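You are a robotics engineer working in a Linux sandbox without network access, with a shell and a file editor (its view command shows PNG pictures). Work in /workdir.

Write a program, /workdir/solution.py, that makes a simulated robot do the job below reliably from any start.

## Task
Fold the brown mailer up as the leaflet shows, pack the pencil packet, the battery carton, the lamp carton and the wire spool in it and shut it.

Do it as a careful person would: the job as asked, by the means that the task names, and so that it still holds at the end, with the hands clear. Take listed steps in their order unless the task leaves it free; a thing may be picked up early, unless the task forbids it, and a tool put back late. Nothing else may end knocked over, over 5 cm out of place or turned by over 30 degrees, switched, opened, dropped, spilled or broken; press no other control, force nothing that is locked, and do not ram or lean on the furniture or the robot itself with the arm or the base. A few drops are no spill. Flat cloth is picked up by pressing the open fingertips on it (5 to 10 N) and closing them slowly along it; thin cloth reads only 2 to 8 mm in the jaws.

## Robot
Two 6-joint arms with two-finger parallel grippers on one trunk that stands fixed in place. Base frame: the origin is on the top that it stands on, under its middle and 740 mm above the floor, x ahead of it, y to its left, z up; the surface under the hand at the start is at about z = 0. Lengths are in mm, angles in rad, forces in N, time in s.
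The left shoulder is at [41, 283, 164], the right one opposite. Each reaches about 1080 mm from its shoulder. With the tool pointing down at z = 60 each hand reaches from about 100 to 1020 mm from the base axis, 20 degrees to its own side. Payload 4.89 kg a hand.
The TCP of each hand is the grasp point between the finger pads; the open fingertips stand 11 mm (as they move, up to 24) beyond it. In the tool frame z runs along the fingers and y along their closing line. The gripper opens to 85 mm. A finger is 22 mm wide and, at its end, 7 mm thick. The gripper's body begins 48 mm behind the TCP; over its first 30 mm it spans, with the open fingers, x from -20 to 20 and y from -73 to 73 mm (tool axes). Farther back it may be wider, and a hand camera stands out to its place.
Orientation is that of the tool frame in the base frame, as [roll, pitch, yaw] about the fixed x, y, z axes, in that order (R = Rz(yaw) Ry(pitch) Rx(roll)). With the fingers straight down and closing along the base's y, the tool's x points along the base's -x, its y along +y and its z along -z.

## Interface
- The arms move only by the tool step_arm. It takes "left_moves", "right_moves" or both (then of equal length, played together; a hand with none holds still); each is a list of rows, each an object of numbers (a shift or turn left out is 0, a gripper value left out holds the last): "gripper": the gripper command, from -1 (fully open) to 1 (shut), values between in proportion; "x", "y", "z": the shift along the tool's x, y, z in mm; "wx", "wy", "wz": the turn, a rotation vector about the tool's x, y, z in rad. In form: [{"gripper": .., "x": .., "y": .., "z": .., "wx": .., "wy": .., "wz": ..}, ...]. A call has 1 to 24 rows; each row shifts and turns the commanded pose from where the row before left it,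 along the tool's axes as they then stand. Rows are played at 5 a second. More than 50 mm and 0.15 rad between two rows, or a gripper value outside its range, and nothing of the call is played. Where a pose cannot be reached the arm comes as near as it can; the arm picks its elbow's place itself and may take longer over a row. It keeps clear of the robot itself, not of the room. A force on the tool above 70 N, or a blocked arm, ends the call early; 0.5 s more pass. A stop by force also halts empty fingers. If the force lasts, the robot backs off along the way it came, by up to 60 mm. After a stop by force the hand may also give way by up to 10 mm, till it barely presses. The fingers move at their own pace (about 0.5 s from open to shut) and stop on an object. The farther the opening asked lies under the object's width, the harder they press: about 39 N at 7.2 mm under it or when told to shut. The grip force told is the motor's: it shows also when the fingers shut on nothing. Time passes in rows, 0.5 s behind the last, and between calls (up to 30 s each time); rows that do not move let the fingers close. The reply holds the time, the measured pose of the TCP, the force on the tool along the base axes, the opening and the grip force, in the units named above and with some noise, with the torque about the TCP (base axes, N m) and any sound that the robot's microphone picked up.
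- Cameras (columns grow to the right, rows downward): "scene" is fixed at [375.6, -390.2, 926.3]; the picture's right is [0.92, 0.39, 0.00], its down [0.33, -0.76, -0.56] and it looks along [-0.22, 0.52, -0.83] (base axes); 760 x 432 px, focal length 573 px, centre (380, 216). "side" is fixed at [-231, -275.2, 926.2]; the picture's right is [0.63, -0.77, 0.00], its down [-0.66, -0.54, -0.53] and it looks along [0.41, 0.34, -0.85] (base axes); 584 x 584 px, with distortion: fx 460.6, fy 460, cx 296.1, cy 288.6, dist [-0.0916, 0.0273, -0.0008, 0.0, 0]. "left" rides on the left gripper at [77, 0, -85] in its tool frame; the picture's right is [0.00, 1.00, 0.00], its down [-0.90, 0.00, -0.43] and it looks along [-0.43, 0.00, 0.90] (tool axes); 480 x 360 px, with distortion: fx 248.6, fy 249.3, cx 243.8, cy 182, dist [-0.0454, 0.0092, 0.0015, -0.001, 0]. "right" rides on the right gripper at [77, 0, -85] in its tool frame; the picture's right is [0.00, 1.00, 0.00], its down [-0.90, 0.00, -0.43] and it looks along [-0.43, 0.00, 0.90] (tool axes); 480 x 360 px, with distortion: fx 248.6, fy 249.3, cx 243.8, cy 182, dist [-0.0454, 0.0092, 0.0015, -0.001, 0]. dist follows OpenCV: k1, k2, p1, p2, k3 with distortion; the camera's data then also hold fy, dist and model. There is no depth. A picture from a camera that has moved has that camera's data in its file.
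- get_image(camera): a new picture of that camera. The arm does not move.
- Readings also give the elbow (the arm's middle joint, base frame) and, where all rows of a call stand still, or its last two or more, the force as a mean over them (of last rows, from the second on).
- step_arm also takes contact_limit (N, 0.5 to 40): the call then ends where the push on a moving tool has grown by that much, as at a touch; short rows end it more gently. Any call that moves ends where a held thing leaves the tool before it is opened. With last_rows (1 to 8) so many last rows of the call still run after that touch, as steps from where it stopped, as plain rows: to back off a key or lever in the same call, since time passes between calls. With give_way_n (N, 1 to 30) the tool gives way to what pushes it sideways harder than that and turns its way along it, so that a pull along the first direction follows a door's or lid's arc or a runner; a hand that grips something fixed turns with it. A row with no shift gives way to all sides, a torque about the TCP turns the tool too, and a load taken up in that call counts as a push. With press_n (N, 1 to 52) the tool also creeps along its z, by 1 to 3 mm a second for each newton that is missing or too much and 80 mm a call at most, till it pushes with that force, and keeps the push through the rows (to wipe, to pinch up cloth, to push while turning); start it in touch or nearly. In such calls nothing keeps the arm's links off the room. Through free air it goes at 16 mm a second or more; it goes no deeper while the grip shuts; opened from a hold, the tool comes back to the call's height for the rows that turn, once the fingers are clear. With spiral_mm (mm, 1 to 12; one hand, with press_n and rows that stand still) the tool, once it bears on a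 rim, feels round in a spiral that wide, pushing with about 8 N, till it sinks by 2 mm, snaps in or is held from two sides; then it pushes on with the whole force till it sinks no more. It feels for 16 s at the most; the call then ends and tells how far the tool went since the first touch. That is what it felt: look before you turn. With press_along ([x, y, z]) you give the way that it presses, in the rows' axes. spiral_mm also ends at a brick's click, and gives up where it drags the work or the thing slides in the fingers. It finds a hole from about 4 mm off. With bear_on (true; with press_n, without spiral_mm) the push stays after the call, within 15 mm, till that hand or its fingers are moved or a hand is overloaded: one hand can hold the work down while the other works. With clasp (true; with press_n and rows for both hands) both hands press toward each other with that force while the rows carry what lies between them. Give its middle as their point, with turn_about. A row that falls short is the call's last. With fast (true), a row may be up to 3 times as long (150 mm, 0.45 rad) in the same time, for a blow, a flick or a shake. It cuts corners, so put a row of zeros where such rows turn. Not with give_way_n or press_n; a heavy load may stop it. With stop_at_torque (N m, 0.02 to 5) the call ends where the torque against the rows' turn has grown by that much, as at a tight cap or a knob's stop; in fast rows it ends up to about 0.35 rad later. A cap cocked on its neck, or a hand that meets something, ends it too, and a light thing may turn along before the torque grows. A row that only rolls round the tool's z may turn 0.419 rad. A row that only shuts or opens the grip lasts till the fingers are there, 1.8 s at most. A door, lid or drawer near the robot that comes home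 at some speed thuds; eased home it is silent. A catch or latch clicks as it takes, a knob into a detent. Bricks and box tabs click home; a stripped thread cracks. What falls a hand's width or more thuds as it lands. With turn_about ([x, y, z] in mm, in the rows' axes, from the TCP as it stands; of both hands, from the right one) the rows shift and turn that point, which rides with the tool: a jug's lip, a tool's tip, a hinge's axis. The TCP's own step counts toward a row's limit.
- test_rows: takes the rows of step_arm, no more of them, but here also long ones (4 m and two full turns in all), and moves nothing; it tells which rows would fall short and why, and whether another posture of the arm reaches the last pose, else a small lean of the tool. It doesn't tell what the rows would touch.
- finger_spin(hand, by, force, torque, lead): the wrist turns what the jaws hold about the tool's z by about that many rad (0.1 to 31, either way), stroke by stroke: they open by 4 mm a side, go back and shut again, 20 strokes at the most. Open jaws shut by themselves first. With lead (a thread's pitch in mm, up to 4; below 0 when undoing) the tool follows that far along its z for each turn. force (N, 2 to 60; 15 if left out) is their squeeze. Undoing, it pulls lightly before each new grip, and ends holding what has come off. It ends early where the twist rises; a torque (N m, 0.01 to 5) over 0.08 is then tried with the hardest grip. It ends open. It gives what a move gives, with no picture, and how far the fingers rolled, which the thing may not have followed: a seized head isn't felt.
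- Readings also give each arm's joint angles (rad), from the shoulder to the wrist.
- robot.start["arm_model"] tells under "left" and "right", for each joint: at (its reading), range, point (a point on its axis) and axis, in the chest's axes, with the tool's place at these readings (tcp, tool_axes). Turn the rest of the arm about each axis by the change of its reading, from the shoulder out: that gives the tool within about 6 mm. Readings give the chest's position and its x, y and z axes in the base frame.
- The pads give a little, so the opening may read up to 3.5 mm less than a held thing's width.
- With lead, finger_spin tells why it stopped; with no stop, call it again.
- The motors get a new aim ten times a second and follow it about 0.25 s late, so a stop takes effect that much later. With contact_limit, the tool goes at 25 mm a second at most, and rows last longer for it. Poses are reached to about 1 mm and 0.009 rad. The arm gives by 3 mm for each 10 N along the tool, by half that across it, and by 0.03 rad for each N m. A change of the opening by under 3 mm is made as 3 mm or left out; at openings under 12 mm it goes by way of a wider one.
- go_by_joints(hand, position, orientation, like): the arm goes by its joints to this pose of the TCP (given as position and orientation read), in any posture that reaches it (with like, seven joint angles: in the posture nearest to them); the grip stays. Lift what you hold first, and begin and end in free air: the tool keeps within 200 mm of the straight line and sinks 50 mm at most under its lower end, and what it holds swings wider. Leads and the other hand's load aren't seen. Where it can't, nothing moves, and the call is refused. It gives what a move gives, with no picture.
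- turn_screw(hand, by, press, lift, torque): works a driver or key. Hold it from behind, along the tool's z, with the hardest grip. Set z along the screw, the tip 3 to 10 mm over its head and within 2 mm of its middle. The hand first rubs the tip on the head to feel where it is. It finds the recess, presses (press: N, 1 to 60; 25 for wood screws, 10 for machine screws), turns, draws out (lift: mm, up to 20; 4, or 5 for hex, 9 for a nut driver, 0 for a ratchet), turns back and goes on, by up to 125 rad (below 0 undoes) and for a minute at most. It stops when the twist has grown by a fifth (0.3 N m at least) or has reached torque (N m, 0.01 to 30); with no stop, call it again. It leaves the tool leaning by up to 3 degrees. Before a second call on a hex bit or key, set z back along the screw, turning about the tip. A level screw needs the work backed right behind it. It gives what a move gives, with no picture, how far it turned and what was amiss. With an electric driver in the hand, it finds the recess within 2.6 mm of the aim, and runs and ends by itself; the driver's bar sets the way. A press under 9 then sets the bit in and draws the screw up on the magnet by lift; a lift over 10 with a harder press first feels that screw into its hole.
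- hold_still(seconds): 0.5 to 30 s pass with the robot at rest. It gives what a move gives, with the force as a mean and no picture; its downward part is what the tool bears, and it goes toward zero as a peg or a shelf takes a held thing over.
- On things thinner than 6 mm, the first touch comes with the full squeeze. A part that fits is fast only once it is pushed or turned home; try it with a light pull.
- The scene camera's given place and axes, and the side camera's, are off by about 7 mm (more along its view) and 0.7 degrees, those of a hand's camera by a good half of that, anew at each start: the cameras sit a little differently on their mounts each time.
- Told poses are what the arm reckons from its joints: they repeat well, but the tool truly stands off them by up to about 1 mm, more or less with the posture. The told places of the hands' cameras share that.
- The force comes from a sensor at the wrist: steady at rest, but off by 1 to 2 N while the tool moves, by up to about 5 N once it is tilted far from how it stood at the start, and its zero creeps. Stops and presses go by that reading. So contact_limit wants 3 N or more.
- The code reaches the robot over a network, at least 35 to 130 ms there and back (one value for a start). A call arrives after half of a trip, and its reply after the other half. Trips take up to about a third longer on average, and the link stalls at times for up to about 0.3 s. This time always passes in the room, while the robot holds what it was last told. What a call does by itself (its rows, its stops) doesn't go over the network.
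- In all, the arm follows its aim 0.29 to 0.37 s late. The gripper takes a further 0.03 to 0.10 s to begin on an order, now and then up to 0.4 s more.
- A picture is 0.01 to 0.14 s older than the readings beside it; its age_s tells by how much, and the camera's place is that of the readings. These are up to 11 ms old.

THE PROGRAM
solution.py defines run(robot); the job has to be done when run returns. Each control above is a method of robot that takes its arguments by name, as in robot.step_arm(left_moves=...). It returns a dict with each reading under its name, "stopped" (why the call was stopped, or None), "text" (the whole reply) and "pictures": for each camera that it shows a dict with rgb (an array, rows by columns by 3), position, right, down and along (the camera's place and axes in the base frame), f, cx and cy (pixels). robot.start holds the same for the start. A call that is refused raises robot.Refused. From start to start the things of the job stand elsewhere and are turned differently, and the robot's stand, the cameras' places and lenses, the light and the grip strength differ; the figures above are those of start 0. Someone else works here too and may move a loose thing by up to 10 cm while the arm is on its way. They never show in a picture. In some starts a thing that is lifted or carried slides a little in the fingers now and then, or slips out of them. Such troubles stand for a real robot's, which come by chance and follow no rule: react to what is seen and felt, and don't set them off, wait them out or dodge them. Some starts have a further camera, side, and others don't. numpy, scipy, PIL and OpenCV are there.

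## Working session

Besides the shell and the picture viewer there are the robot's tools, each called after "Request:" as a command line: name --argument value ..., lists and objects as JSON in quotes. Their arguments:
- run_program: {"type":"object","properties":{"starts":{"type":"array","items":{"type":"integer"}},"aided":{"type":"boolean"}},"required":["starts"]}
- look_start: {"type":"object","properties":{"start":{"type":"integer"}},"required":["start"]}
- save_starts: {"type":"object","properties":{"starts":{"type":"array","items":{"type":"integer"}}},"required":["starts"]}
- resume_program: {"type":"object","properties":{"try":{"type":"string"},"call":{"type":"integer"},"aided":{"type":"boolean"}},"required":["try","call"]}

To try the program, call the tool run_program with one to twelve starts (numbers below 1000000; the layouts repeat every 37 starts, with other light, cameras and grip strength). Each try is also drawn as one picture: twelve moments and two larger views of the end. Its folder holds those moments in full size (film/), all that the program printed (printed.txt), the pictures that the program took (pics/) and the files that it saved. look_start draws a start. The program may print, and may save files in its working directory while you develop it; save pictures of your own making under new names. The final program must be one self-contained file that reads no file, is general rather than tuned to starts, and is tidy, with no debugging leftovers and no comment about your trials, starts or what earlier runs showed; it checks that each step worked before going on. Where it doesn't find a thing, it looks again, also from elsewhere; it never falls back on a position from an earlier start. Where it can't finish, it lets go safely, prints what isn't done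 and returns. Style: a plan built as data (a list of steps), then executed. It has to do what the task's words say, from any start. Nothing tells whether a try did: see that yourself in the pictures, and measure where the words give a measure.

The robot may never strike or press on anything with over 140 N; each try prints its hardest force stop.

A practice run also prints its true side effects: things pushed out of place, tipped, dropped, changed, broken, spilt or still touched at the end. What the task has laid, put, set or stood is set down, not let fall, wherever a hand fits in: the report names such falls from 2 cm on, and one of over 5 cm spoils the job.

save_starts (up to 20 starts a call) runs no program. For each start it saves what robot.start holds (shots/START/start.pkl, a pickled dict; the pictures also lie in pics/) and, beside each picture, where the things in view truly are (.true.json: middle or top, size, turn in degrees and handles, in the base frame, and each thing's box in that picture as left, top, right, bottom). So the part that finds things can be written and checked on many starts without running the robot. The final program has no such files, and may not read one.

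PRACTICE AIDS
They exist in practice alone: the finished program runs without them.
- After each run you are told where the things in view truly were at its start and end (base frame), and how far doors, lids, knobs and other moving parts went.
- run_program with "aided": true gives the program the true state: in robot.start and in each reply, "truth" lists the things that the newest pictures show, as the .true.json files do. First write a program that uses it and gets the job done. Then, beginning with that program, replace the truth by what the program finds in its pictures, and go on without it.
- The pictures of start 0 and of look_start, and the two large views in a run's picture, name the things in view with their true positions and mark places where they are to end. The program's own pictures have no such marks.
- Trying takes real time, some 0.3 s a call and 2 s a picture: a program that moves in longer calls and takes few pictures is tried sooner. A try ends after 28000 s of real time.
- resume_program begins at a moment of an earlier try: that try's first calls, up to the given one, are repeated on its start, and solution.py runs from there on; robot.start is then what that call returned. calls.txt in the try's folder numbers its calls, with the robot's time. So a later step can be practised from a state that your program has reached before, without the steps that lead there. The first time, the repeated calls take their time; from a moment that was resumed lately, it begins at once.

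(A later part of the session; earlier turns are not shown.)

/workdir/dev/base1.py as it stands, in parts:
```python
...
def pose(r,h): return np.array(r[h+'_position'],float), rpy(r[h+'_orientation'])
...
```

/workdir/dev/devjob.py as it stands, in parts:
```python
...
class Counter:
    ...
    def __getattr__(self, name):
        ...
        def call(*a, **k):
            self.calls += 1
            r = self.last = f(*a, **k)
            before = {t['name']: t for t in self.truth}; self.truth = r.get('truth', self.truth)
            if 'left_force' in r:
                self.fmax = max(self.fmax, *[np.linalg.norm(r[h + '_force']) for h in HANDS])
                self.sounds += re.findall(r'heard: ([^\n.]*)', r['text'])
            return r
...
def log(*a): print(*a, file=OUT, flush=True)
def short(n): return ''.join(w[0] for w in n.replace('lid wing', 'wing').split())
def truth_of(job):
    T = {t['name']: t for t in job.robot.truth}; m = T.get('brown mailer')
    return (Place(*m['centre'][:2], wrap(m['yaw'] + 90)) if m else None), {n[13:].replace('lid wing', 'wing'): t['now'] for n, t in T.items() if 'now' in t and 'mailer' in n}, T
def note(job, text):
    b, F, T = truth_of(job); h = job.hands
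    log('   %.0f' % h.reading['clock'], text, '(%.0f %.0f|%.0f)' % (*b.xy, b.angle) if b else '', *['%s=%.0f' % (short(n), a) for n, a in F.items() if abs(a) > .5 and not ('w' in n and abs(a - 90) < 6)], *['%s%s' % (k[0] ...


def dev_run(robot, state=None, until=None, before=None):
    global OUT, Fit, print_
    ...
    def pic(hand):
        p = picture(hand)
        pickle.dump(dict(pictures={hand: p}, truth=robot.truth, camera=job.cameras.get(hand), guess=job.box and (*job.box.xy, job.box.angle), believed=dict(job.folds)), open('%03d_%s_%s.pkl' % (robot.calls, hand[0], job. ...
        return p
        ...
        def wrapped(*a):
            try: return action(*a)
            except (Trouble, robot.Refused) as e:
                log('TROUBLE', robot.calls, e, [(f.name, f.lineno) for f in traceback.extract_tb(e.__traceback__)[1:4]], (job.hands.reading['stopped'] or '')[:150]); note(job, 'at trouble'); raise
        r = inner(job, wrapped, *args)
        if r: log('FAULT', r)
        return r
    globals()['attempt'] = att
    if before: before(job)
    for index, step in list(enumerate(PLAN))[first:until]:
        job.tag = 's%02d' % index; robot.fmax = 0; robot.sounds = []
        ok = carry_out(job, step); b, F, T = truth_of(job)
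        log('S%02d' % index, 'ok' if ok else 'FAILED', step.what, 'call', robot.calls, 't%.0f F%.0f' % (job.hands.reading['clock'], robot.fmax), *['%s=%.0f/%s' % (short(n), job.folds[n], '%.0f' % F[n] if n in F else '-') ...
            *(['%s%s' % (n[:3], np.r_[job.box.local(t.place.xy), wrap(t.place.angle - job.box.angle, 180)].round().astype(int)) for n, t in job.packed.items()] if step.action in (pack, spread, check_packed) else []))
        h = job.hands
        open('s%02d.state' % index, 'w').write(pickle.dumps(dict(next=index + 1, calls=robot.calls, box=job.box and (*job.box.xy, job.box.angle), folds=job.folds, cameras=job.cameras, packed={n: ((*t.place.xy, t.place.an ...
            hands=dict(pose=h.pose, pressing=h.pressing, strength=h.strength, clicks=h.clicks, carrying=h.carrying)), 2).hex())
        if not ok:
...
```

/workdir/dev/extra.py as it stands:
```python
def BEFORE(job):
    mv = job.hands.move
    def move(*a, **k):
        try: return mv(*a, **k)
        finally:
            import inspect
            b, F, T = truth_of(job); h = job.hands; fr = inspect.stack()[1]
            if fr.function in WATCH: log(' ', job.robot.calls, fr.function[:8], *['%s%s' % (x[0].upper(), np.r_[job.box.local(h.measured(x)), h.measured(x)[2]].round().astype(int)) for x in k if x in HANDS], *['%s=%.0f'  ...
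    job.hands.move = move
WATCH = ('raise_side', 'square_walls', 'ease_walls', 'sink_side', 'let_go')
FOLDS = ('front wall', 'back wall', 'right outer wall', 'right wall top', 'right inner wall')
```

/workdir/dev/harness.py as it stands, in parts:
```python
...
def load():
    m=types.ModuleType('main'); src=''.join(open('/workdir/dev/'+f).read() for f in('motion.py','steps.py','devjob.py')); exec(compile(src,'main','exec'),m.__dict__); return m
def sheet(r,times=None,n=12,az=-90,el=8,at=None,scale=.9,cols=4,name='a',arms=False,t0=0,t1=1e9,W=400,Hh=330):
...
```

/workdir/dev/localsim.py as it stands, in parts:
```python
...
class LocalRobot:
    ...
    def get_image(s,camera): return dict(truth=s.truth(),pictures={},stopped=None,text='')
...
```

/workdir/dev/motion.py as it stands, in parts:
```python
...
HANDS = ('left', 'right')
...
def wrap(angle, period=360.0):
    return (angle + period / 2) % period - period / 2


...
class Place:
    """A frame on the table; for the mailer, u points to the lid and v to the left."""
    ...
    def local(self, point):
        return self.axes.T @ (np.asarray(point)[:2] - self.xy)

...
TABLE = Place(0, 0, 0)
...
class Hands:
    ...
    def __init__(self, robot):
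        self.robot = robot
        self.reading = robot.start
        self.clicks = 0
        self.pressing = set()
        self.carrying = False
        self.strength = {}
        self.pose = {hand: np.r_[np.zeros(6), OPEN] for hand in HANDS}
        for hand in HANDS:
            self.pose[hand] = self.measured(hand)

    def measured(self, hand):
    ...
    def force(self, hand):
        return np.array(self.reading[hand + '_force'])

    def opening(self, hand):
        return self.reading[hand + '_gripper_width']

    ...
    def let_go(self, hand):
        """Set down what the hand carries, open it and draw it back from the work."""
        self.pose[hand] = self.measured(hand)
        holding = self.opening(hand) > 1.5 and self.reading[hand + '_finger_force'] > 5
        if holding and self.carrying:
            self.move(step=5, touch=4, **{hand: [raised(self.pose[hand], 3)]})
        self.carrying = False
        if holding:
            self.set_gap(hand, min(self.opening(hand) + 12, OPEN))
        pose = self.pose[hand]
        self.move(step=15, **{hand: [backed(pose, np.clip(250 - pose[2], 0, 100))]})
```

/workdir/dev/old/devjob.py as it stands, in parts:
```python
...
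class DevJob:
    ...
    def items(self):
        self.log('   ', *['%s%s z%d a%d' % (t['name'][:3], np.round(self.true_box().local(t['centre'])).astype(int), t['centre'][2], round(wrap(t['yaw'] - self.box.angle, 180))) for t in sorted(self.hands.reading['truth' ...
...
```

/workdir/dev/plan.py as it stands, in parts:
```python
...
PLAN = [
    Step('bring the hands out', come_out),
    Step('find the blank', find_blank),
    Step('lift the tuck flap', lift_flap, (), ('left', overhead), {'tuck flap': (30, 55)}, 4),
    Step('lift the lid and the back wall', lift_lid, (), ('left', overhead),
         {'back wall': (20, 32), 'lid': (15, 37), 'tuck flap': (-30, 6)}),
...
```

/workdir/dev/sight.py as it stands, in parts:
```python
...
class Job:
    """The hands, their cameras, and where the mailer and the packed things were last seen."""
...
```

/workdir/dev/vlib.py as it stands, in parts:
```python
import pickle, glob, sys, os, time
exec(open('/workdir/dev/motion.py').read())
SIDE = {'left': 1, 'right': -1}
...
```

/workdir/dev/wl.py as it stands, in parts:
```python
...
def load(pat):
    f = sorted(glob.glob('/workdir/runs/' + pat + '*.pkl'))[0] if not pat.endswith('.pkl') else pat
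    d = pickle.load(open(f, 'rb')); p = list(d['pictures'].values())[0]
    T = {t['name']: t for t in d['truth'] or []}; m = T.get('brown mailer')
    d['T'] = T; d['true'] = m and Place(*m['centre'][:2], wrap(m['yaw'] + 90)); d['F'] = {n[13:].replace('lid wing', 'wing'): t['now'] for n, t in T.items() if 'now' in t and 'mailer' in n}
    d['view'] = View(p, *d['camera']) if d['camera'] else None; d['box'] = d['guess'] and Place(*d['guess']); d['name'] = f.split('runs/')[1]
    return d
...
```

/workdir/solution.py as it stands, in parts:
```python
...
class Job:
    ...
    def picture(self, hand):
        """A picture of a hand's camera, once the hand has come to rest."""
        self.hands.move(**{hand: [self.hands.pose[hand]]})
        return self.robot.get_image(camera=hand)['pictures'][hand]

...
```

```bash
cd /workdir/runs; ls 090_start42 | grep -v pkl | grep -v state; sed -n 228,232p 090_start42/calls.txt | cut -c1-300; cd ../dev; diff <(sed -n '/^def square_walls/,/^def press_side/p' old/steps.py) <(sed -n '/^def square_walls/,/^def press_side/p' steps.py)
```

```text
calls.txt
film
film.png
log.txt
pics
printed.txt
solution.py
228 374.0 s step_arm
229 375.4 s step_arm
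230 377.2 s step_arm
231 378.2 s step_arm
232 379.3 s step_arm
18d17
<     job.note('drawn %.1f' % hands.measured('left')[2])
27,28c26
<     hands.move(step=10, **{hand: [rolling(box, side, 90, *point) for point in ((205, 40, 14), (218, 45, 8), (230, 49, 3), (240, 52, 0))]})
<     job.note('swung')
---
>     hands.move(step=10, **{hand: [rolling(box, side, *point) for point in SINKING]})
34d31
<         job.note('pinched')
36d32
<         job.note('dragged down')
47,321c43
< def click_side(job, hand):
<     """Let go of the finished side wall and press its tabs right home."""
<     hands, box, side = job.hands, job.box, SIDE[hand]
<     hands.set_gap(hand, 16)
<     hands.move(step=8, **{hand: [box.at(0, side * 89, 15, gap=32)]})
<     job.note('opened')
<     if hand == 'right':
<         hands.lift('left', 100)
<     hands.lift(hand, 80)
<     hands.move(**{hand: [box.at(0, side * 87, 80)]})
<     hands.move(step=3, **{hand: [box.at(0, side * 87, 55)]})
<     job.note('pressed')
<     hands.lift(hand, 80)
< 
< 
< def carry_box(job, place):
<     hands, box = job.hands, job.box
<     hands.move(right=[box.at(0, -94.5, 80, gap=36)])
<     hands.move(step=20, right=[box.at(0, -94.5, 32, gap=36)])
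<     hands.grip('right', 6, 13)
<     job.note('gripped')
<     hands.move(step=15, right=[box.toward(place, share).at(0, -94.5, 32.5) for share in np.linspace(0, 1, 5)])
<     job.box = place
<     hands.move(step=3, right=[place.at(0, -94.5, 25)])
<     hands.pressing.add('right')
<     job.note('moved')
< 
< 
< def flatten_ear(job, end):
<     """Press a left ear flat on its upright wall, so that it springs back no farther than square."""
<     hands, box = job.hands, job.box
< 
<     def finger(angle):
<         axes = np.array([[0, 1, 0], [-end, 0, 0]])
<         point = (end * 59, 94.5, 24) + 42 * unit(angle) @ axes
<         return against(box, point, unit(angle - 90) @ axes, 0, (-18 * end, 4), 0)
< 
<     hands.travel(90, left=finger(40))
<     hands.move(step=15, left=[finger(angle) for angle in np.linspace(60, 176, 8)])
<     job.note('ear pushed')
<     hands.move(step=15, left=[finger(angle) for angle in (150, 128, 110, 90, 68)] + [raised(finger(60), 90)])
<     job.note('ear left')
< 
< 
< ITEMS = {'pencil packet': (94, 32, 17), 'lamp carton': (60, 36, 18), 'battery carton': (53, 30, 19), 'wire spool': (40, 40, 19)}
< 
< 
< def pack(job, name, u, v, tilt, more=0, turned=0):
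<     hands, box = job.hands, job.box
<     width = ITEMS[name][1]
<     item = job.find(name)
< 
<     def holding(place, z, gap=0.0):
<         return resting(place.at(0, 0, z, 0, (-tilt - more * (place is item), 0), gap))
< 
<     hands.travel(110, left=holding(item, 60, width + 12))
<     item = job.find(name)
<     hands.move(left=[holding(item, 60, width + 12)])
<     hands.move(step=15, left=[holding(item, 8, width + 12)])
<     hands.grip('left', width - 4, width + 3)
<     job.note('gripped ' + name)
<     hands.carrying = True
<     hands.lift('left', 110)
<     hands.move(left=[holding(box.shifted(-60, v - 40), 110), holding(box.shifted(u, v, turned), 85)])
<     job.shot('left', 'held'); job.note('over')
<     hands.move(step=20, left=[holding(box.shifted(u, v, turned), 14)])
<     hands.move(step=3, touch=4, left=[holding(box.shifted(u, v, turned), 3)])
<     job.note('down %.1f' % hands.pose['left'][2])
<     hands.carrying = False
<     hands.move(left=[np.r_[hands.pose['left'][:6], width + 9]])
<     hands.lift('left', 90)
<     job.shot('left', 'laid')
<     hands.move(left=[TABLE.at(150, -90, 150, -70, gap=OPEN)])
< 
< 
< def spread(job):
<     """Push the two packed things apart with the backs of the fingers."""
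<     hands, box = job.hands, job.box
< 
<     def between(z, gap):
<         return box.at(14, -1, z, 0, (-7, 0), gap)
< 
<     hands.move(left=[between(90, 0)])
<     hands.move(step=15, left=[between(14, 0)])
<     hands.move(left=[between(14, gap) for gap in (20, 40, 64)])
<     job.note('spread')
<     hands.move(left=[between(14, 50)])
<     hands.lift('left', 90)
< 
< 
< HINGE = np.array([61.0, 64.6])      # the lid's crease on the upright back wall
< LID = 114.6
< 
< 
< def hold_lid(job, hand):
<     """Slip the fingers down over the tuck flap and take the lid by its end, upright."""
<     hands, box, side = job.hands, job.box, SIDE[hand]
< 
<     def over(u, z, gap):
<         return box.at(u, side * 58, z, -90 * side, (0, 8 * side), gap)
< 
<     top = HINGE[1] + LID
<     hands.travel(top + 70, **{hand: over(82, top + 70, OPEN)})
<     hands.move(step=15, **{hand: [over(82, top + 25, OPEN)]})
<     hands.move(step=5, **{hand: [over(72, top + 20, 45), over(HINGE[0], top + 15, 16)]})
<     hands.move(step=6, **{hand: [over(HINGE[0], top - 11, 16)]})
<     hands.grip(hand, 1.5, 6)
<     hands.move(step=2, **{hand: [over(HINGE[0], top - 14, 0)]})
<     job.note('lid held')
< 
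< 
< def fold_wing(job, hand):
<     """Push a wing of the upright lid round its crease and press it flat on the lid."""
<     hands, box, side = job.hands, job.box, SIDE[hand]
<     axes = np.array([[0, side, 0], [-1, 0, 0]])
< 
<     def finger(angle):
<         point = (HINGE[0], side * 87, HINGE[1] + 68) + 41 * unit(angle) @ axes
<         lean = (np.interp(angle, [30, 120], [0, -18]), side * np.interp(angle, [60, 150], [20, 12]))
<         return against(box, point, unit(angle - 90) @ axes, 0, lean, 18)
< 
<     hands.travel(190, **{hand: finger(-28)})
<     hands.move(step=15, **{hand: [finger(angle) for angle in np.linspace(-8, 178, 12)]})
<     job.note('wing pushed')
<     hands.move(step=15, **{hand: [finger(angle) for angle in (150, 128, 110, 90, 72)] + [box.at(45, side * 135, 150, 0, (0, side * 8))]})
<     hands.move(**{hand: [box.at(62, side * 120, 215), box.at(70, side * 105, 250)]})
<     job.note('wing left')
< 
< 
< def leave_lid(job, hand):
<     hands = job.hands
<     hands.move(**{hand: [np.r_[hands.pose[hand][:6], 50]]})
<     hands.lift(hand, 250)
< 
< 
< def flap_point(lid, flap, reach):
<     """(u, z) of a point on the tuck flap, for these directions of the lid and the flap."""
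<     return HINGE + LID * unit(lid) + reach * unit(flap)
< 
< 
< def steady_box(job):
<     """Bear on the outer edge of the left wall, clear of the lid's way."""
<     hands, box = job.hands, job.box
<     hands.travel(110, left=box.at(-10, 102, 80, -90, (0, 24)))
<     hands.move(step=3, left=[box.at(-10, 102, 58, -90, (0, 24))])
<     hands.pressing.add('left')
<     job.note('steadied')
< 
< 
< def bend_flap(job):
<     """With the right fingers on the tuck flap alone, tip the lid back and the flap forward."""
<     hands, box = job.hands, job.box
< 
<     def holding(lid, flap, gap=0.0, reach=26):
<         u, z = flap_point(lid, flap, reach)
<         return box.at(u, -40, z, 90, (90 - flap, 0), gap)
< 
<     hands.move(right=[np.r_[hands.pose['right'][:6], 16]])
<     hands.move(step=10, right=[holding(90, 90, 16)])
<     hands.grip('right', 1.5, 6)
<     job.note('flap held')
<     steady_box(job)
<     hands.move(step=14, right=[holding(90 - 62 * share, 90 + 56 * share) for share in np.linspace(0.125, 1, 8)])
<     job.note('flap bent')
<     hands.move(step=14, right=[holding(lid, flap) for lid, flap in ((45, 140), (60, 135), (75, 135))])
<     hands.move(right=[holding(75, 135, 40)])
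<     hands.move(right=[holding(75, 135, 40, 85)])
<     job.note('flap left')
< 
< 
< def closing(box, lid, bend, reach, lean):
<     """Pose with one fingertip on the outside of the bent tuck flap and the other behind or on the lid."""
<     point = flap_point(lid, lid + bend, reach) + 1.5 * unit(lid + bend - 90)
<     across = unit(-lean)
<     slope = across @ unit(lid - 90)
<     gap = min(62.0, (1.5 - (point - HINGE) @ unit(lid - 90)) / max(slope, 0.01))
<     u, z = point + gap / 2 * across
<     return box.at(u, -25, z, 90, (lean, 0), gap)
< 
< 
< def shut_lid(job):
<     hands, box = job.hands, job.box
<     way = [(62, 50, 40, 10), (80, 60, 40, 10), (95, 66, 40, 10), (108, 76, 40, 8), (118, 90, 39, 4), (126, 102, 37, -2), (135, 110, 35, -8), (145, 112, 33, -14), (153, 112, 31, -18), (159, 111, 29, -20)]
<     first = closing(box, *way[0]) + np.r_[box.axes @ (28, 0), np.zeros(5)]
<     hands.travel(255, right=first)
<     for point in way:
<         hands.move(step=10, right=[closing(box, *point)])
< 
< 
< def seat_lid(job):
<     """Press the lid home with the rear fingertip, then with the shut fingers behind its front edge."""
<     hands, box = job.hands, job.box
< 
<     def on_lid(lid, along, lean, gap):
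<         u, z = HINGE + along * unit(lid) + 1.5 * unit(lid - 90) - gap / 2 * unit(-lean)
<         return box.at(u, -25, z, 90, (lean, 0), gap)
< 
<     for point in ((162, 78, -20, 46), (165, 80, -14, 52), (170, 84, -7, 58), (175, 88, 0, 62), (178, 88, 0, 62), (181, 88, 0, 62)):
<         hands.move(step=8, right=[on_lid(*point)])
<     hands.lift('right', 90)
<     job.note('off')
< 
< 
< PARK = {'left': TABLE.at(400, 400, 288), 'right': TABLE.at(400, -120, 288)}
< VIEWS = {'left': [TABLE.at(230, 200, 280, 0, (15, 0), OPEN), TABLE.at(230, 110, 260, -90, gap=OPEN), TABLE.at(250, 170, 250, -165, (-10, 0), OPEN)],
<          'right': [TABLE.at(240, 130, 250, 170, (-10, 0), OPEN), TABLE.at(230, 190, 260, 90, gap=OPEN), TABLE.at(215, 150, 280, 0, (15, 0), OPEN)]}
< 
< 
< def come_out(job):
<     """Bring the hands over the leaflet and out from under the shelf."""
<     hands = job.hands
<     hands.move(**{hand: [raised(hands.pose[hand], 288)] for hand in HANDS})
<     hands.move(left=[TABLE.at(400, 260, 288)], right=[PARK['right']])
<     hands.try_grip()
< 
< 
< def calibrate(job):
<     hands = job.hands
<     for hand in HANDS:
<         for view in VIEWS[hand]:
<             hands.move(**{hand: [view]})
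<             job.shot(hand, 'cal')
<         if hand == 'left':
<             hands.move(left=[TABLE.at(340, 260, 288, -60), PARK['left']])
< 
< 
< def whole(job, first=0):
<     hands = job.hands
< 
<     def front():
<         job.look('right', 'back'); raise_front_wall(job); job.look('right', 'front')
< 
<     def right_ears():
<         hold_floor(job, 'left'); fold_ear(job, 'right', -1); fold_ear(job, 'right', 1); job.look('right', 'rears')
< 
<     def left_ears():
<         hands.travel(120, left=job.box.at(0, 90, 120)); hold_floor(job, 'right'); job.look('left', 'rears'); fold_ear(job, 'left', -1); fold_ear(job, 'left', 1); job.look('left', 'ears')
< 
<     def right_side():
<         hands.lift('right', 60); hold_floor(job, 'left'); job.look('right', 'ears'); raise_side(job, 'right'); square_walls(job); sink_side(job, 'right'); click_side(job, 'right'); job.look('left', 'right')
< 
<     def carry():
<         carry_box(job, PACK_PLACE); job.look('left', 'carried'); flatten_ear(job, -1); flatten_ear(job, 1); job.look('left', 'flat')
< 
<     def left_side():
<         raise_side(job, 'left'); sink_side(job, 'left'); click_side(job, 'left'); job.look('left', 'tray')
< 
<     def ready():
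<         box = job.box
<         hands.move(left=[TABLE.at(330, 330, 200, -45)])
<         hands.move(step=3, right=[raised(hands.pose['right'], 32.5)])
<         hands.move(step=15, right=[box.toward(SHUT_PLACE, s).at(0, -94.5, 32.5) for s in (.25, .5, .75, 1)])
<         hands.move(right=[np.r_[hands.pose['right'][:6], 24]]); hands.lift('right', 90); box = job.box = SHUT_PLACE
<         hands.move(right=[box.at(0, -180, 130), TABLE.at(360, -130, 230, -60), TABLE.at(440, -50, 290, -60)])
<         job.look('left', 'ready'); hands.move(left=[job.box.at(-80, 0, 130)])
< 
<     def packing():
<         pack(job, 'pencil packet', 8, 31, 0); pack(job, 'battery carton', 24, -33, 9); spread(job); job.items()
<         pack(job, 'lamp carton', 25, 9, 9); pack(job, 'wire spool', -25, -27, -14, -6, 8); job.look('left', 'packed'); job.items()
<         hands.move(left=[job.box.at(0, 150, 250, -45)], right=[job.box.at(90, -170, 220, 0)])
< 
<     def wings():
<         hold_lid(job, 'left'); fold_wing(job, 'right'); leave_lid(job, 'left'); hands.move(left=[job.box.at(60, 170, 250, 0)]); job.look('left', 'wing')
<         hands.move(left=[job.box.at(70, 170, 200, 0)]); hold_lid(job, 'right'); fold_wing(job, 'left'); hands.move(left=[job.box.at(40, 170, 220, 0)]); job.look('left', 'wings'); job.items()
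< 
<     def shut():
<         bend_flap(job); shut_lid(job); seat_lid(job); box = job.box
<         hands.move(right=[box.at(-42, -25, 80, 90)]); hands.move(step=3, right=[box.at(-42, -25, 60.5, 90)]); job.note('pressed'); hands.lift('right', 100)
<         hands.lift('left', 100); hands.move(right=[box.at(60, -150, 150, 0)]); job.look('left', 'shut')
< 
<     plan = [('start', lambda: (come_out(job), calibrate(job))), ('slide', lambda: slide_blank(job)), ('flap', lambda: lift_flap(job)), ('lid', lambda: stand_back(job)), ('back', lambda: (job.look_from('left', TABLE.at(345, 205, 262, -90), 'plate'), push_back_wall(job))), ('shove', lambda: shove_box(job)),
<             ('front', front), ('rears', right_ears), ('ears', left_ears), ('right', right_side), ('carry', carry), ('left', left_side), ('ready', ready), ('packed', packing), ('wings', wings), ('shut', shut)]
<     names = [n for n, _ in plan]
<     for name, step in plan[names.index(first) + 1 if first else 0:]:
<         step(); job.note('== ' + name); job.check(name)
---
> def press_side(job, hand):
```

```bash
cd /workdir/dev; python3 - <<'E'
s=open('motion.py').read()
s=s.replace('''        self.pose[hand] = self.measured(hand)
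        holding = self.opening''','''        holding = self.opening''')
open('motion.py','w').write(s)
s=open('devjob.py').read()
s=s.replace("        p = picture(hand)\n","        p = picture(hand); drift = (job.hands.measured(hand) - job.hands.pose[hand])[:6]\n        if np.abs(drift).max() > 1.3: log('   DRIFT', hand, drift)\n")
open('devjob.py','w').write(s)
s=open('extra.py').read()
s=s.replace("            if fr.function in WATCH:","            if fr.function in PICS: job.robot.get_image(camera='scene'); F = truth_of(job)[1]\n            if fr.function in WATCH:")+"PICS = ('square_walls',)\n"
s=s.replace("('raise_side', 'square_walls', 'ease_walls', 'sink_side', 'let_go')","('rub_up', 'square_walls', 'ease_walls', 'sink_side')")
open('extra.py','w').write(s)
E
./mk dev 090_start47 s10 12; sed -i 's/dev_run(robot, \(.*\), 12, BEFORE)/PLAN[11] = PLAN[11]._replace(tries=1, eye=None); dev_run(robot, \1, 12, BEFORE)/' ../solution.py
```

```text
S10 ok fold the left back ear call 200 t375 F29 lbe=79/81
```

Request:
resume_program --try "090_start47" --call 200 --aided true

```text
start 47: the program ran to its end; ended at 514 s after 82 calls; force stops 0; side effects: none; picture: runs/092_start47/film.png
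truly, at the start (base frame, mm): brown mailer middle [122.0, 227.0, 2.0], turned -87.0 degrees; pencil packet middle [224.0, -162.0, 13.0], turned -87.0 degrees; brown mailer inside top [126.0, 227.0, 3.0], turned -87.0 degrees; battery carton middle [162.0, -150.0, 14.0], turned -95.0 degrees; lamp carton middle [99.0, -172.0, 13.0], turned -84.0 degrees; wire spool middle [34.0, -154.0, 14.0], turned -90.0 degrees; mailer leaflet middle [539.0, 115.0, 133.0], turned -109.0 degrees; brown mailer tuck flap middle [386.0, 240.0, 2.0], turned to -0.0 degrees (shut 90.0, open 0.0); brown mailer lid middle [301.0, 236.0, 2.0], turned to -0.0 degrees (shut 90.0, open 0.0); brown mailer right lid wing middle [307.0, 126.0, 2.0], turned to 0.0 degrees (shut 90.0, open 0.0); brown mailer left lid wing middle [296.0, 346.0, 2.0], turned to 0.0 degrees (shut 90.0, open 0.0); orange t-shirt middle [359.0, -441.0, 39.0], its own corners (two of the hem, then the upper outer ends) [[419.0, -417.0, 5.0], [368.0, -464.0, 5.0], [251.0, -431.0, 5.0], [334.0, -402.0, 5.0]], the middle of its top edge [343.0, -419.0, 80.0], 17% lying open; brown mailer back wall middle [212.0, 232.0, 2.0], turned to -0.0 degrees (shut 90.0, open 0.0); calculator middle [620.0, -475.0, 10.0], turned -102.0 degrees; shirt tub middle [340.0, -455.0, 35.0], turned 0.0 degrees; brown mailer right back ear middle [217.0, 110.0, 2.0], turned to 0.0 degrees (shut 90.0, open 0.0)
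truly, at the end (base frame, mm): brown mailer middle [258.0, 185.0, 2.0], turned -103.0 degrees; pencil packet middle [224.0, -162.0, 13.0], turned -87.0 degrees; brown mailer inside top [262.0, 184.0, 3.0], turned -103.0 degrees; battery carton middle [162.0, -150.0, 14.0], turned -95.0 degrees; lamp carton middle [99.0, -172.0, 13.0], turned -84.0 degrees; wire spool middle [34.0, -154.0, 14.0], turned -90.0 degrees; brown mailer right wall top middle [236.0, 92.0, 64.0], turned to 93.6 degrees (shut 90.0, open 0.0); brown mailer right inner wall middle [237.0, 96.0, 33.0], turned to 85.7 degrees (shut 90.0, open 0.0); brown mailer right outer wall middle [235.0, 89.0, 33.0], turned to 89.6 degrees (shut 90.0, open 0.0); brown mailer left lid wing middle [356.0, 276.0, 121.0], turned to 0.1 degrees (shut 90.0, open 0.0); brown mailer right front ear middle [203.0, 100.0, 33.0], turned to 89.5 degrees (shut 90.0, open 0.0); brown mailer right back ear middle [269.0, 85.0, 33.0], turned to 89.5 degrees (shut 90.0, open 0.0); brown mailer right lid wing middle [306.0, 61.0, 121.0], turned to 0.1 degrees (shut 90.0, open 0.0); brown mailer left back ear middle [317.0, 280.0, 33.0], turned to 65.2 degrees (shut 90.0, open 0.0); brown mailer left front ear middle [247.0, 295.0, 33.0], turned to 69.2 degrees (shut 90.0, open 0.0); brown mailer lid middle [331.0, 168.0, 120.0], turned to -11.1 degrees (shut 90.0, open 0.0)
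truly, parts that move: brown mailer tuck flap turns from 90 (shut) to 0 (open) degrees: -0 at the start, -40.8 to 103 on the way, 0.5 at the end; brown mailer lid turns from 90 (shut) to 0 (open) degrees: -0 at the start, -59.4 to 88.5 on the way, -11.1 at the end; brown mailer right lid wing turns from 90 (shut) to 0 (open) degrees: 0 at the start, -0.1 to 0.2 on the way, 0.1 at the end; brown mailer left lid wing turns from 90 (shut) to 0 (open) degrees: 0 at the start, 0 to 0.2 on the way, 0.1 at the end; brown mailer back wall turns from 90 (shut) to 0 (open) degrees: -0 at the start, -0 to 147.8 on the way, 87.3 at the end; brown mailer right back ear turns from 90 (shut) to 0 (open) degrees: 0 at the start, -28.1 to 161 on the way, 89.5 at the end; brown mailer left back ear turns from 90 (shut) to 0 (open) degrees: 0 at the start, -28.1 to 158.6 on the way, 65.2 at the end; brown mailer right outer wall turns from 90 (shut) to 0 (open) degrees: -0 at the start, -0.1 to 100.5 on the way, 89.6 at the end
```

```bash
cd /workdir/dev; ./T 200 . 130 | head -42
```

```text
== 092_start47
 DRIFT right [0.5 -1.8 0.9 -0.2 0 0.1]
 look 203 r beside (260 190|-14) moved [2.7 -1 -0.1] err [1.7 0.8 -0.7] n156/0.90 x2
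 DRIFT right [1.2 -1.7 1.2 -0.2 -0.1 0 ]
 look 211 r beside (259 190|-13) moved [-0.4 -0.2 0.2] err [0.3 0.4 -0.5] n163/0.95 x2
 213 rub_up R[1 -247 1] fw=72 bw=64 row=0 rwt=1 riw=-0 F[-3 -1 31] F[-1 0 0] w0/0 [-0.3 -0.4 0.5]
 214 rub_up R[0 -245 2] fw=72 bw=64 row=0 rwt=1 riw=-0 F[-3 -1 31] F[-1 -1 0] w0/0 [-0.3 -0.4 0.5]
 215 rub_up R[1 -243 3] fw=72 bw=64 row=0 rwt=1 riw=-0 F[-3 -1 31] F[0 0 0] w0/0 [-0.3 -0.4 0.5]
 216 rub_up R[1 -242 3] fw=72 bw=64 row=0 rwt=1 riw=-0 F[-3 -1 31] F[0 0 0] w0/0 [-0.3 -0.4 0.5]
 217 rub_up R[1 -240 3] fw=72 bw=64 row=0 rwt=1 riw=-0 F[-3 -1 31] F[-2 -2 0] w0/0 [-0.3 -0.4 0.5]
 218 rub_up R[1 -240 2] fw=72 bw=64 row=-0 rwt=1 riw=-0 F[-2 -1 31] F[0 -5 0] w0/0 [-0.3 -0.4 0.5]
 219 rub_up R[1 -240 2] fw=72 bw=64 row=-0 rwt=0 riw=-0 F[-3 -1 31] F[-2 -7 0] w0/0 [-0.3 -0.4 0.5]
 220 rub_up R[1 -227 40] fw=72 bw=64 row=-0 rwt=14 riw=23 F[-3 0 31] F[0 -10 5] w0/0 [-0.3 -0.4 0.5]
 221 rub_up R[1 -247 3] fw=72 bw=64 row=0 rwt=-0 riw=6 F[-3 0 31] F[0 0 0] w0/0 [-0.3 -0.4 0.5]
 222 rub_up R[1 -245 4] fw=72 bw=64 row=0 rwt=-0 riw=6 F[-2 0 31] F[0 0 0] w0/0 [-0.3 -0.4 0.5]
 223 rub_up R[1 -243 5] fw=72 bw=64 row=0 rwt=-0 riw=6 F[-3 0 30] F[-1 0 0] w0/0 [-0.3 -0.4 0.5]
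 224 rub_up R[1 -241 5] fw=72 bw=64 row=0 rwt=-0 riw=6 F[-2 0 30] F[-1 0 0] w0/0 [-0.3 -0.4 0.5]
 225 rub_up R[1 -240 3] fw=72 bw=64 row=0 rwt=-0 riw=6 F[-3 0 30] F[0 -3 0] w0/0 [-0.3 -0.4 0.5]
 226 rub_up R[1 -240 4] fw=72 bw=64 row=0 rwt=-0 riw=6 F[-2 0 31] F[0 -5 0] w0/0 [-0.3 -0.4 0.5]
 227 rub_up R[1 -240 3] fw=72 bw=64 row=0 rwt=-0 riw=5 F[-3 0 31] F[-1 -8 0] w0/0 [-0.3 -0.4 0.5]
 228 rub_up R[1 -218 43] fw=72 bw=64 row=-0 rwt=13 riw=38 F[-2 0 30] F[0 -5 2] w0/0 [-0.3 -0.4 0.5]
 242 square_w L[0 104 92] row=100 rwt=34 riw=41 F[0 -1 0] F[-2 -1 4] w85/40 [-0.3 0.2 0.5]
 244 square_w L[1 104 66] row=100 rwt=35 riw=41 F[0 1 9] F[-2 -2 4] w86/40 [-0.3 0.2 0.5]
 246 square_w L[1 105 52] row=90 rwt=52 riw=37 F[0 1 7] F[-1 -2 2] w22/40 [-0.3 0.2 0.5]
 247 ease_wal L[1 104 49] row=90 rwt=53 riw=37 F[-1 1 15] F[-1 -1 2] w25/40 [-0.3 0.2 0.5]
 248 ease_wal L[1 104 52] row=90 rwt=53 riw=37 F[-1 1 3] F[-1 -2 2] w22/40 [-0.3 0.2 0.5]
 249 sink_sid R[1 -86 30] row=90 rwt=99 riw=51 F[-1 1 4] F[-1 1 3] w22/30 [-0.3 0.2 0.5]
 250 sink_sid R[1 -85 18] row=90 rwt=99 riw=58 F[0 1 4] F[-1 1 2] w22/30 [-0.3 0.2 0.5]
 251 sink_sid R[2 -88 17] row=90 rwt=98 riw=62 F[-1 1 4] F[-1 1 0] w22/26 [0.1 -1.7 0.5]
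 252 sink_sid R[2 -89 18] row=89 rwt=95 riw=67 F[0 0 4] F[-1 3 0] w22/24 [0.1 -1.7 0.5]
 253 sink_sid R[2 -91 18] row=89 rwt=88 riw=77 F[-1 0 4] F[-1 2 1] w22/22 [0.1 -1.7 0.5]
 256 sink_sid R[1 -96 19] row=90 rwt=70 riw=110 F[-1 1 7] F[1 -7 8] w25/9 [-0.1 -0.7 -0.5]
 257 sink_sid R[0 -95 17] row=90 rwt=69 riw=109 F[-1 1 7] F[0 0 0] w25/14 [-0.1 -0.7 -0.5]
 259 sink_sid R[1 -94 8] row=90 rwt=70 riw=110 F[1 0 7] F[-1 -2 15] w26/9 [-0.6 1.2 -0.5]
 260 sink_sid R[0 -94 8] row=90 rwt=70 riw=110 F[0 0 6] F[1 2 2] w26/9 [-0.6 1.2 -0.5]
 262 sink_sid R[-1 -87 8] row=90 rwt=69 riw=110 F[0 0 7] F[0 0 0] w25/31 [-0.6 1.2 -0.5]
 263 ease_wal L[1 104 46] row=89 rwt=68 riw=92 F[0 2 10] F[-1 0 0] w26/31 [-0.1 -0.7 -0.5]
 264 ease_wal L[1 104 49] row=89 rwt=68 riw=92 F[0 1 5] F[-1 -1 0] w25/31 [-0.1 -0.7 -0.5]
 265 sink_sid R[0 -85 16] row=88 rwt=68 riw=90 F[0 1 4] F[-1 -2 -1] w25/32 [-0.1 -0.7 0.5]
 266 sink_sid R[0 -86 16] row=89 rwt=73 riw=92 F[0 0 4] F[0 1 0] w25/27 [0.2 2.4 -0.5]
 267 sink_sid R[0 -88 16] row=89 rwt=74 riw=95 F[0 1 4] F[0 1 -1] w25/21 [0.2 2.4 0.5]
 270 sink_sid R[0 -90 16] row=90 rwt=70 riw=109 F[0 1 6] F[-1 0 0] w25/17 [0.9 3.6 0.5]
```

```bash
cd /workdir/dev; ./T 200 . 130 | tail -n +43 | head -20; python3 - <<'E'
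import pickle,glob
for f in sorted(glob.glob('/workdir/runs/092*/*.pkl'))[:2]+sorted(glob.glob('/workdir/runs/090_start47/19*.pkl')):
    d=pickle.load(open(f,'rb')); print(f[-14:],len(d['truth']),[t['name'].replace('brown mailer ','') for t in d['truth']])
E
grep -n "shot\|def note" old/devjob.py | head
```

```text
 271 sink_sid R[0 -94 16] row=90 rwt=70 riw=110 F[-1 0 4] F[-1 2 0] w24/9 [0.4 1.5 0.5]
 272 sink_sid R[0 -96 16] row=90 rwt=69 riw=109 F[-1 1 4] F[-1 0 0] w24/14 [0.7 0.5 0.5]
 274 sink_sid R[0 -95 11] row=90 rwt=81 riw=99 F[0 1 3] F[-2 -6 22] w24/9 [-0.1 -0.7 0.5]
 275 sink_sid R[0 -95 11] row=90 rwt=81 riw=99 F[0 1 3] F[-2 -3 10] w24/9 [-0.1 -0.7 0.5]
S11 ok fold the right side call 282 t514 F31 row=0/90 rwt=0/94 riw=0/86 click, click
/203_r_s11.pkl 16 ['brown mailer', 'pencil packet', 'inside', 'battery carton', 'lamp carton', 'wire spool', 'left lid wing', 'right lid wing', 'right back ear', 'left back ear', 'right front ear', 'left front ear', 'left outer wall', 'left wall top', 'right outer wall', 'right wall top']
/211_r_s11.pkl 16 ['brown mailer', 'pencil packet', 'inside', 'battery carton', 'lamp carton', 'wire spool', 'left front ear', 'left back ear', 'back wall', 'left outer wall', 'front wall', 'left wall top', 'right lid wing', 'lid', 'left inner wall', 'left lid wing']
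/192_l_s09.pkl 16 ['brown mailer', 'pencil packet', 'inside', 'battery carton', 'lamp carton', 'wire spool', 'right outer wall', 'right wall top', 'right inner wall', 'right front ear', 'right back ear', 'left lid wing', 'right lid wing', 'front wall', 'back wall', 'left front ear']
45:        T = [t for t in self.shot('left', 'item')['truth'] if t['name'] == name] or [t for t in self.pic('side')['truth'] if t['name'] == name]
48:    def shot(self, hand, tag):
56:        self.hands.move(**{hand: [pose]}); self.shot(hand, tag); self.note('look ' + tag)
58:        self.hands.move(right=[VIEWS['right'][-1]]); self.shot('right', 'survey')
61:        was = self.box; self.shot(hand, tag); self.note('look %s off %s %.0f' % (tag, np.round(was.local(self.box.xy)), self.box.angle - was.angle))
64:    def note(self, text=''):
```

```bash
cd /workdir/dev; python3 - <<'E'
import pickle,glob
d=pickle.load(open(glob.glob('/workdir/runs/092*/203*.pkl')[0],'rb'))
for t in d['truth']:
    if 'left front ear' in t['name']: print(str(t)[:900])
E
grep -n "fw=\|bw=" ../runs/08[1-6]*/log.txt | grep -i "drawn\|swung\|pinched\|dragged" | cut -c8-170 | head -12
```

```text
{'name': 'brown mailer left front ear', 'centre': [239.0, 295.0, 38.0], 'handles': [[259.0, 293.0, 41.0]], 'moves': 'turns', 'axis': [0.31, -0.07, -0.95], 'pivot': [213.0, 298.0, 32.0], 'now': 83.4, 'shut_open': [90.0, 0.0]}
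```

```bash
cd /workdir/dev; python3 - <<'E'
s=open('devjob.py').read()
a=s.index('def truth_of'); b=s.index('def note')
s=s[:a]+'''def truth_of(job):
    T = {t['name']: t for t in job.robot.truth}; m = T.get('brown mailer')
    b = Place(*m['centre'][:2], wrap(m['yaw'] + 90)) if m else None
    F = {n[13:].replace('lid wing', 'wing'): t['now'] for n, t in T.items() if 'now' in t and 'mailer' in n}
    for n, t in T.items():
        if n.endswith(' ear') and b and n.split()[-2] + ' wall' not in F:
            up = np.array(t['axis']) * np.sign(t['axis'][2]); F[n.split()[-2] + ' wall'] = np.degrees(np.arccos(up[:2] @ b.axes[:, 0] * (1 if 'back' in n else -1)))
    return b, F, T
'''+s[b:]
s=s.replace("                self.sounds += ","                if r['stopped']: log('   STOP', self.calls, r['stopped'][:60])\n                self.sounds += ")
open('devjob.py','w').write(s)
s=open('extra.py').read()
s=s.replace("PICS = ('square_walls',)","PICS = ()").replace("('rub_up', 'square_walls'","('square_walls'").replace("'%s=%.0f' % (short(n), F[n])","'%s=%.*f' % (short(n), len(n) < 11, F[n])").replace("'right outer wall', ","")
s=s.replace("h.measured(x)[2]].round().astype(int)","h.measured(x)[2]]")
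s+="PLAN[11] = PLAN[11]._replace(tries=1, eye=None)\n"
open('extra.py','w').write(s)
E
./mk dev 090_start42 s10 12
```

```text
S10 ok fold the left back ear call 194 t327 F30 lbe=87/81
```

Request:
resume_program --try "090_start42" --call 194 --aided true

```text
start 42: the program ran to its end; ended at 435 s after 77 calls; force stops 0; side effects: none; picture: runs/093_start42/film.png
truly, at the start (base frame, mm): brown mailer middle [92.0, 197.0, 2.0], turned -116.0 degrees; pencil packet middle [227.0, -154.0, 13.0], turned -87.0 degrees; brown mailer inside top [96.0, 195.0, 3.0], turned -116.0 degrees; battery carton middle [165.0, -142.0, 14.0], turned -95.0 degrees; lamp carton middle [102.0, -164.0, 13.0], turned -84.0 degrees; wire spool middle [37.0, -146.0, 14.0], turned -90.0 degrees; mailer leaflet middle [536.0, 100.0, 133.0], turned -81.0 degrees; calculator middle [620.0, -475.0, 10.0], turned -102.0 degrees; orange t-shirt middle [359.0, -441.0, 39.0], its own corners (two of the hem, then the upper outer ends) [[419.0, -417.0, 5.0], [368.0, -464.0, 5.0], [251.0, -431.0, 5.0], [334.0, -402.0, 5.0]], the middle of its top edge [343.0, -419.0, 80.0], 17% lying open; shirt tub middle [340.0, -455.0, 35.0], turned 0.0 degrees; grey work board middle [555.0, 155.0, 700.0], turned -90.0 degrees; brown mailer left lid wing middle [302.0, 217.0, 2.0], turned to 0.0 degrees (shut 90.0, open 0.0); brown mailer tuck flap middle [329.0, 80.0, 2.0], turned to -0.0 degrees (shut 90.0, open 0.0)
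truly, at the end (base frame, mm): brown mailer middle [257.0, 190.0, 2.0], turned -103.0 degrees; pencil packet middle [227.0, -154.0, 13.0], turned -87.0 degrees; brown mailer inside top [261.0, 189.0, 3.0], turned -103.0 degrees; battery carton middle [165.0, -142.0, 14.0], turned -95.0 degrees; lamp carton middle [102.0, -164.0, 13.0], turned -84.0 degrees; wire spool middle [37.0, -146.0, 14.0], turned -90.0 degrees; brown mailer right wall top middle [236.0, 97.0, 64.0], turned to 91.1 degrees (shut 90.0, open 0.0); brown mailer left lid wing middle [349.0, 282.0, 122.0], turned to 0.2 degrees (shut 90.0, open 0.0); brown mailer right inner wall middle [237.0, 101.0, 33.0], turned to 88.3 degrees (shut 90.0, open 0.0); brown mailer right outer wall middle [235.0, 94.0, 33.0], turned to 89.6 degrees (shut 90.0, open 0.0); brown mailer right lid wing middle [299.0, 67.0, 122.0], turned to 0.1 degrees (shut 90.0, open 0.0); brown mailer right front ear middle [204.0, 105.0, 32.0], turned to 89.5 degrees (shut 90.0, open 0.0); brown mailer right back ear middle [268.0, 90.0, 32.0], turned to 89.5 degrees (shut 90.0, open 0.0); brown mailer left back ear middle [315.0, 284.0, 32.0], turned to 69.4 degrees (shut 90.0, open 0.0); brown mailer left front ear middle [247.0, 299.0, 32.0], turned to 69.2 degrees (shut 90.0, open 0.0); brown mailer lid middle [324.0, 175.0, 121.0], turned to -9.4 degrees (shut 90.0, open 0.0)
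truly, parts that move: brown mailer left lid wing turns from 90 (shut) to 0 (open) degrees: 0 at the start, 0 to 0.2 on the way, 0.2 at the end; brown mailer tuck flap turns from 90 (shut) to 0 (open) degrees: -0 at the start, -0 to -0 on the way, -0 at the end; brown mailer right outer wall turns from 90 (shut) to 0 (open) degrees: -0.1 at the start, -0.1 to 100.2 on the way, 89.6 at the end; brown mailer right wall top turns from 90 (shut) to 0 (open) degrees: 1 at the start, -0.4 to 99.2 on the way, 91.1 at the end; brown mailer right inner wall turns from 90 (shut) to 0 (open) degrees: -0 at the start, -0 to 111 on the way, 88.3 at the end; brown mailer right back ear turns from 90 (shut) to 0 (open) degrees: 80.3 at the start, 80.2 to 113.5 on the way, 89.5 at the end; brown mailer right front ear turns from 90 (shut) to 0 (open) degrees: 80.9 at the start, 80.8 to 122.9 on the way, 89.5 at the end; brown mailer right lid wing turns from 90 (shut) to 0 (open) degrees: 0.1 at the start, 0.1 to 0.1 on the way, 0.1 at the end
```

```bash
cd /workdir/dev; ./T 200 . 130 | head -36
```

```text
== 093_start42
 DRIFT right [0.8 -0.5 1.7 -0.4 -0.1 -0 ]
 look 197 r beside (259 192|-14) moved [-0.4 -2.3 -0.3] err [0.3 -2.1 -0.5] n152/0.86 x2
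 DRIFT right [0.4 0.1 1.9 -0.1 -0.1 -0 ]
 look 205 r beside (259 192|-13) moved [-0.5 0.5 0.1] err [-0.1 -1.6 -0.4] n160/0.90 x2
 235 square_w L[-0.1 103.8 92.6] fw=65.0 bw=61.1 rwt=33 riw=41 F[0 -1 1] F[-1 -1 5] w85/40 [0.1 1.1 0.4]
 236 square_w L[1.1 104.4 65.8] fw=65.8 bw=61.8 rwt=34 riw=41 F[-1 0 10] F[-1 -2 5] w86/40 [0.1 1.1 0.4]
 237 square_w L[0.4 104 51.2] fw=90.6 bw=88.9 rwt=49 riw=39 F[0 1 8] F[0 -2 3] w24/40 [0.1 1.1 0.4]
 238 ease_wal L[1.1 104.3 49 ] fw=92.4 bw=91.1 rwt=49 riw=39 F[-1 1 14] F[0 -1 3] w24/40 [0.1 1.1 0.4]
 239 ease_wal L[0.2 104.5 51.4] fw=90.6 bw=89.4 rwt=49 riw=39 F[0 0 4] F[0 -2 3] w23/40 [0.1 1.1 0.4]
 240 sink_sid R[0.3 -84 30.1] fw=90.0 bw=88.9 rwt=99 riw=49 F[0 0 5] F[0 0 4] w23/31 [-0.1 2 0.4]
 241 sink_sid R[0.6 -83.7 18.7] fw=90.0 bw=88.9 rwt=99 riw=56 F[0 0 5] F[1 0 3] w23/31 [-0.1 2 0.4]
 242 sink_sid R[1 -86.1 18.1] fw=90.0 bw=88.9 rwt=99 riw=61 F[0 0 4] F[1 1 0] w23/26 [0.1 1.1 0.4]
 243 sink_sid R[0.8 -87.7 18.6] fw=90.0 bw=89.4 rwt=95 riw=67 F[0 1 5] F[0 -1 2] w22/24 [0.1 1.1 0.4]
 244 sink_sid R[0.6 -89.2 19.4] fw=91.1 bw=90.6 rwt=82 riw=85 F[0 -1 6] F[-1 2 4] w22/20 [0.1 1.1 0.4]
 245 sink_sid R[0.8 -93.8 20.3] fw=91.1 bw=91.2 rwt=69 riw=111 F[-1 -1 6] F[-2 1 7] w22/9 [0.1 1.1 0.4]
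 STOP 246 stopped in row 1 (left hand): the held thing left the tool; 
 248 sink_sid R[0.3 -94.4 16.5] fw=91.3 bw=91.3 rwt=71 riw=103 F[-1 0 9] F[0 0 2] w26/14 [-0.4 -1.1 -0.6]
 250 sink_sid R[0.4 -94.9 6.2] fw=91.3 bw=91.3 rwt=69 riw=111 F[0 0 9] F[-1 -4 11] w26/9 [-0.6 -0.1 -0.6]
 251 sink_sid R[0.4 -94.9 6.7] fw=91.1 bw=91.3 rwt=69 riw=111 F[0 0 8] F[0 -1 1] w26/9 [-0.6 -0.1 -0.6]
 253 sink_sid R[-0 -87.2 8.3] fw=91.1 bw=91.3 rwt=70 riw=107 F[0 0 9] F[0 -1 1] w26/31 [-0.6 -0.1 -0.6]
 254 ease_wal L[2 104.6 48.9] fw=91.3 bw=91.1 rwt=70 riw=107 F[0 0 18] F[0 -1 2] w25/31 [-0.6 -0.1 -0.6]
 255 ease_wal L[-0.1 104.2 50.8] fw=90.0 bw=90.6 rwt=67 riw=94 F[-1 0 4] F[0 0 1] w24/31 [-0.6 -0.1 -0.6]
 256 sink_sid R[-0.1 -84.5 16.7] fw=89.3 bw=89.4 rwt=67 riw=92 F[-1 1 4] F[0 -2 0] w24/31 [-0.6 -0.1 -0.6]
 257 sink_sid R[-0.3 -85.8 16.1] fw=89.0 bw=89.2 rwt=73 riw=91 F[0 -1 5] F[1 0 0] w24/26 [-0.1 2 -0.6]
 258 sink_sid R[-0.2 -87.7 16.2] fw=89.2 bw=89.2 rwt=74 riw=94 F[0 -1 5] F[1 -1 0] w24/21 [-0.1 2 -0.6]
 259 sink_sid R[-0.3 -89.3 16.1] fw=89.2 bw=89.2 rwt=75 riw=96 F[0 -1 5] F[1 1 0] w24/18 [-0.1 2 -0.6]
 260 sink_sid R[-0.3 -94.4 15.4] fw=89.2 bw=89.6 rwt=71 riw=109 F[0 -1 5] F[0 0 1] w24/9 [0.1 1.1 -0.6]
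 261 sink_sid R[-0.2 -94.3 16.2] fw=89.3 bw=89.6 rwt=75 riw=104 F[0 -1 5] F[0 -1 0] w24/14 [0.1 1.1 -0.6]
 263 sink_sid R[0.3 -95.1 12.8] fw=89.4 bw=90.0 rwt=80 riw=100 F[0 -1 5] F[-2 -8 27] w24/10 [0.3 0.1 0.4]
 264 sink_sid R[0.4 -95.2 12.7] fw=89.4 bw=90.0 rwt=80 riw=100 F[0 -1 4] F[-1 -5 14] w24/9 [0.3 0.1 0.4]
S11 ok fold the right side call 271 t435 F32 row=0/90 rwt=0/91 riw=0/88 click, click
```

```bash
cd /workdir/dev; python3 - <<'E'
s=open('devjob.py').read()
s=s.replace("    if before: before(job)\n",'''    W = open('watch.txt', 'w'); mv = job.hands.move
    def move(*a, **k):
        try: return mv(*a, **k)
        finally:
            b, F, T = truth_of(job); h = job.hands; box = job.box or TABLE; fr = traceback.extract_stack(limit=3); fn = fr[1].name if fr[1].name not in ('travel', 'lift', 'set_gap') else fr[0].name
            print(robot.calls, job.tag, fn[:9], *['%s%s' % (x[0].upper(), np.r_[box.local(h.measured(x)), h.measured(x)[2]]) for x in k if x in HANDS], *['F%s' % (np.r_[box.axes.T @ h.force(x)[:2], h.force(x)[2]].round().astype(int)) for x in HANDS], 'w%.0f/%.0f' % (h.opening('left'), h.opening('right')), b and np.r_[box.local(b.xy), b.angle - box.angle].round().astype(int), *['%s=%.*f' % (short(n), n in ('front wall', 'back wall'), a) for n, a in sorted(F.items())], file=W, flush=True)
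    job.hands.move = move
    if before: before(job)
''')
open('devjob.py','w').write(s)
E
rm extra.py
cat > W <<'E'
#!/bin/bash
# W RUN regex folds [n]: lines of watch.txt, keeping only the folds named (a|b|c)
for d in /workdir/runs/$1*; do echo "== $(basename $d)"; grep -E "$2" $d/watch.txt | head -${4:-40} | python3 -c "
import sys,re
for l in sys.stdin:
    l=re.sub(r' (\w+)=\S+',lambda m:m.group(0) if re.fullmatch('$3',m.group(1)) else '',l.strip()); l=re.sub(r' +',' ',l).replace('[ ','[').replace('. ',' ').replace(' ]',']').replace('.]',']'); print(re.sub(r' s\d\d','',l))"; done
E
chmod +x W; sed -n 232,246p ../runs/090_start42/calls.txt | awk '{printf "%s %s; ", $1, $2}'; echo;  sed -n 1,60p ../runs/093_start42/calls.txt | awk '$1>231&&$1<247{printf "%s %s; ", $1, $2}'; grep -c . ../runs/093_start42/calls.txt
{ cat motion.py sight.py steps.py plan.py devjob.py; cat <<'E'
def run(robot):
    global OUT
    OUT = open('log.txt', 'w'); robot = Counter(robot); job = Job(robot); h = job.hands
    b, F, T = truth_of(job); log(F and {short(n): round(a, 1) for n, a in F.items()}, *[(np.r_[b.local(h.measured(x)), h.measured(x)[2]], h.force(x), h.opening(x)) for x in HANDS])
E
} > ../solution.py
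```

```text
232 379.3; 233 383.1; 234 385.0; 235 417.3; 236 418.3; 237 419.6; 238 421.4; 239 422.4; 240 423.2; 241 424.7; 242 426.1; 243 427.7; 244 429.1; 245 430.3; 246 431.9; 
271
```

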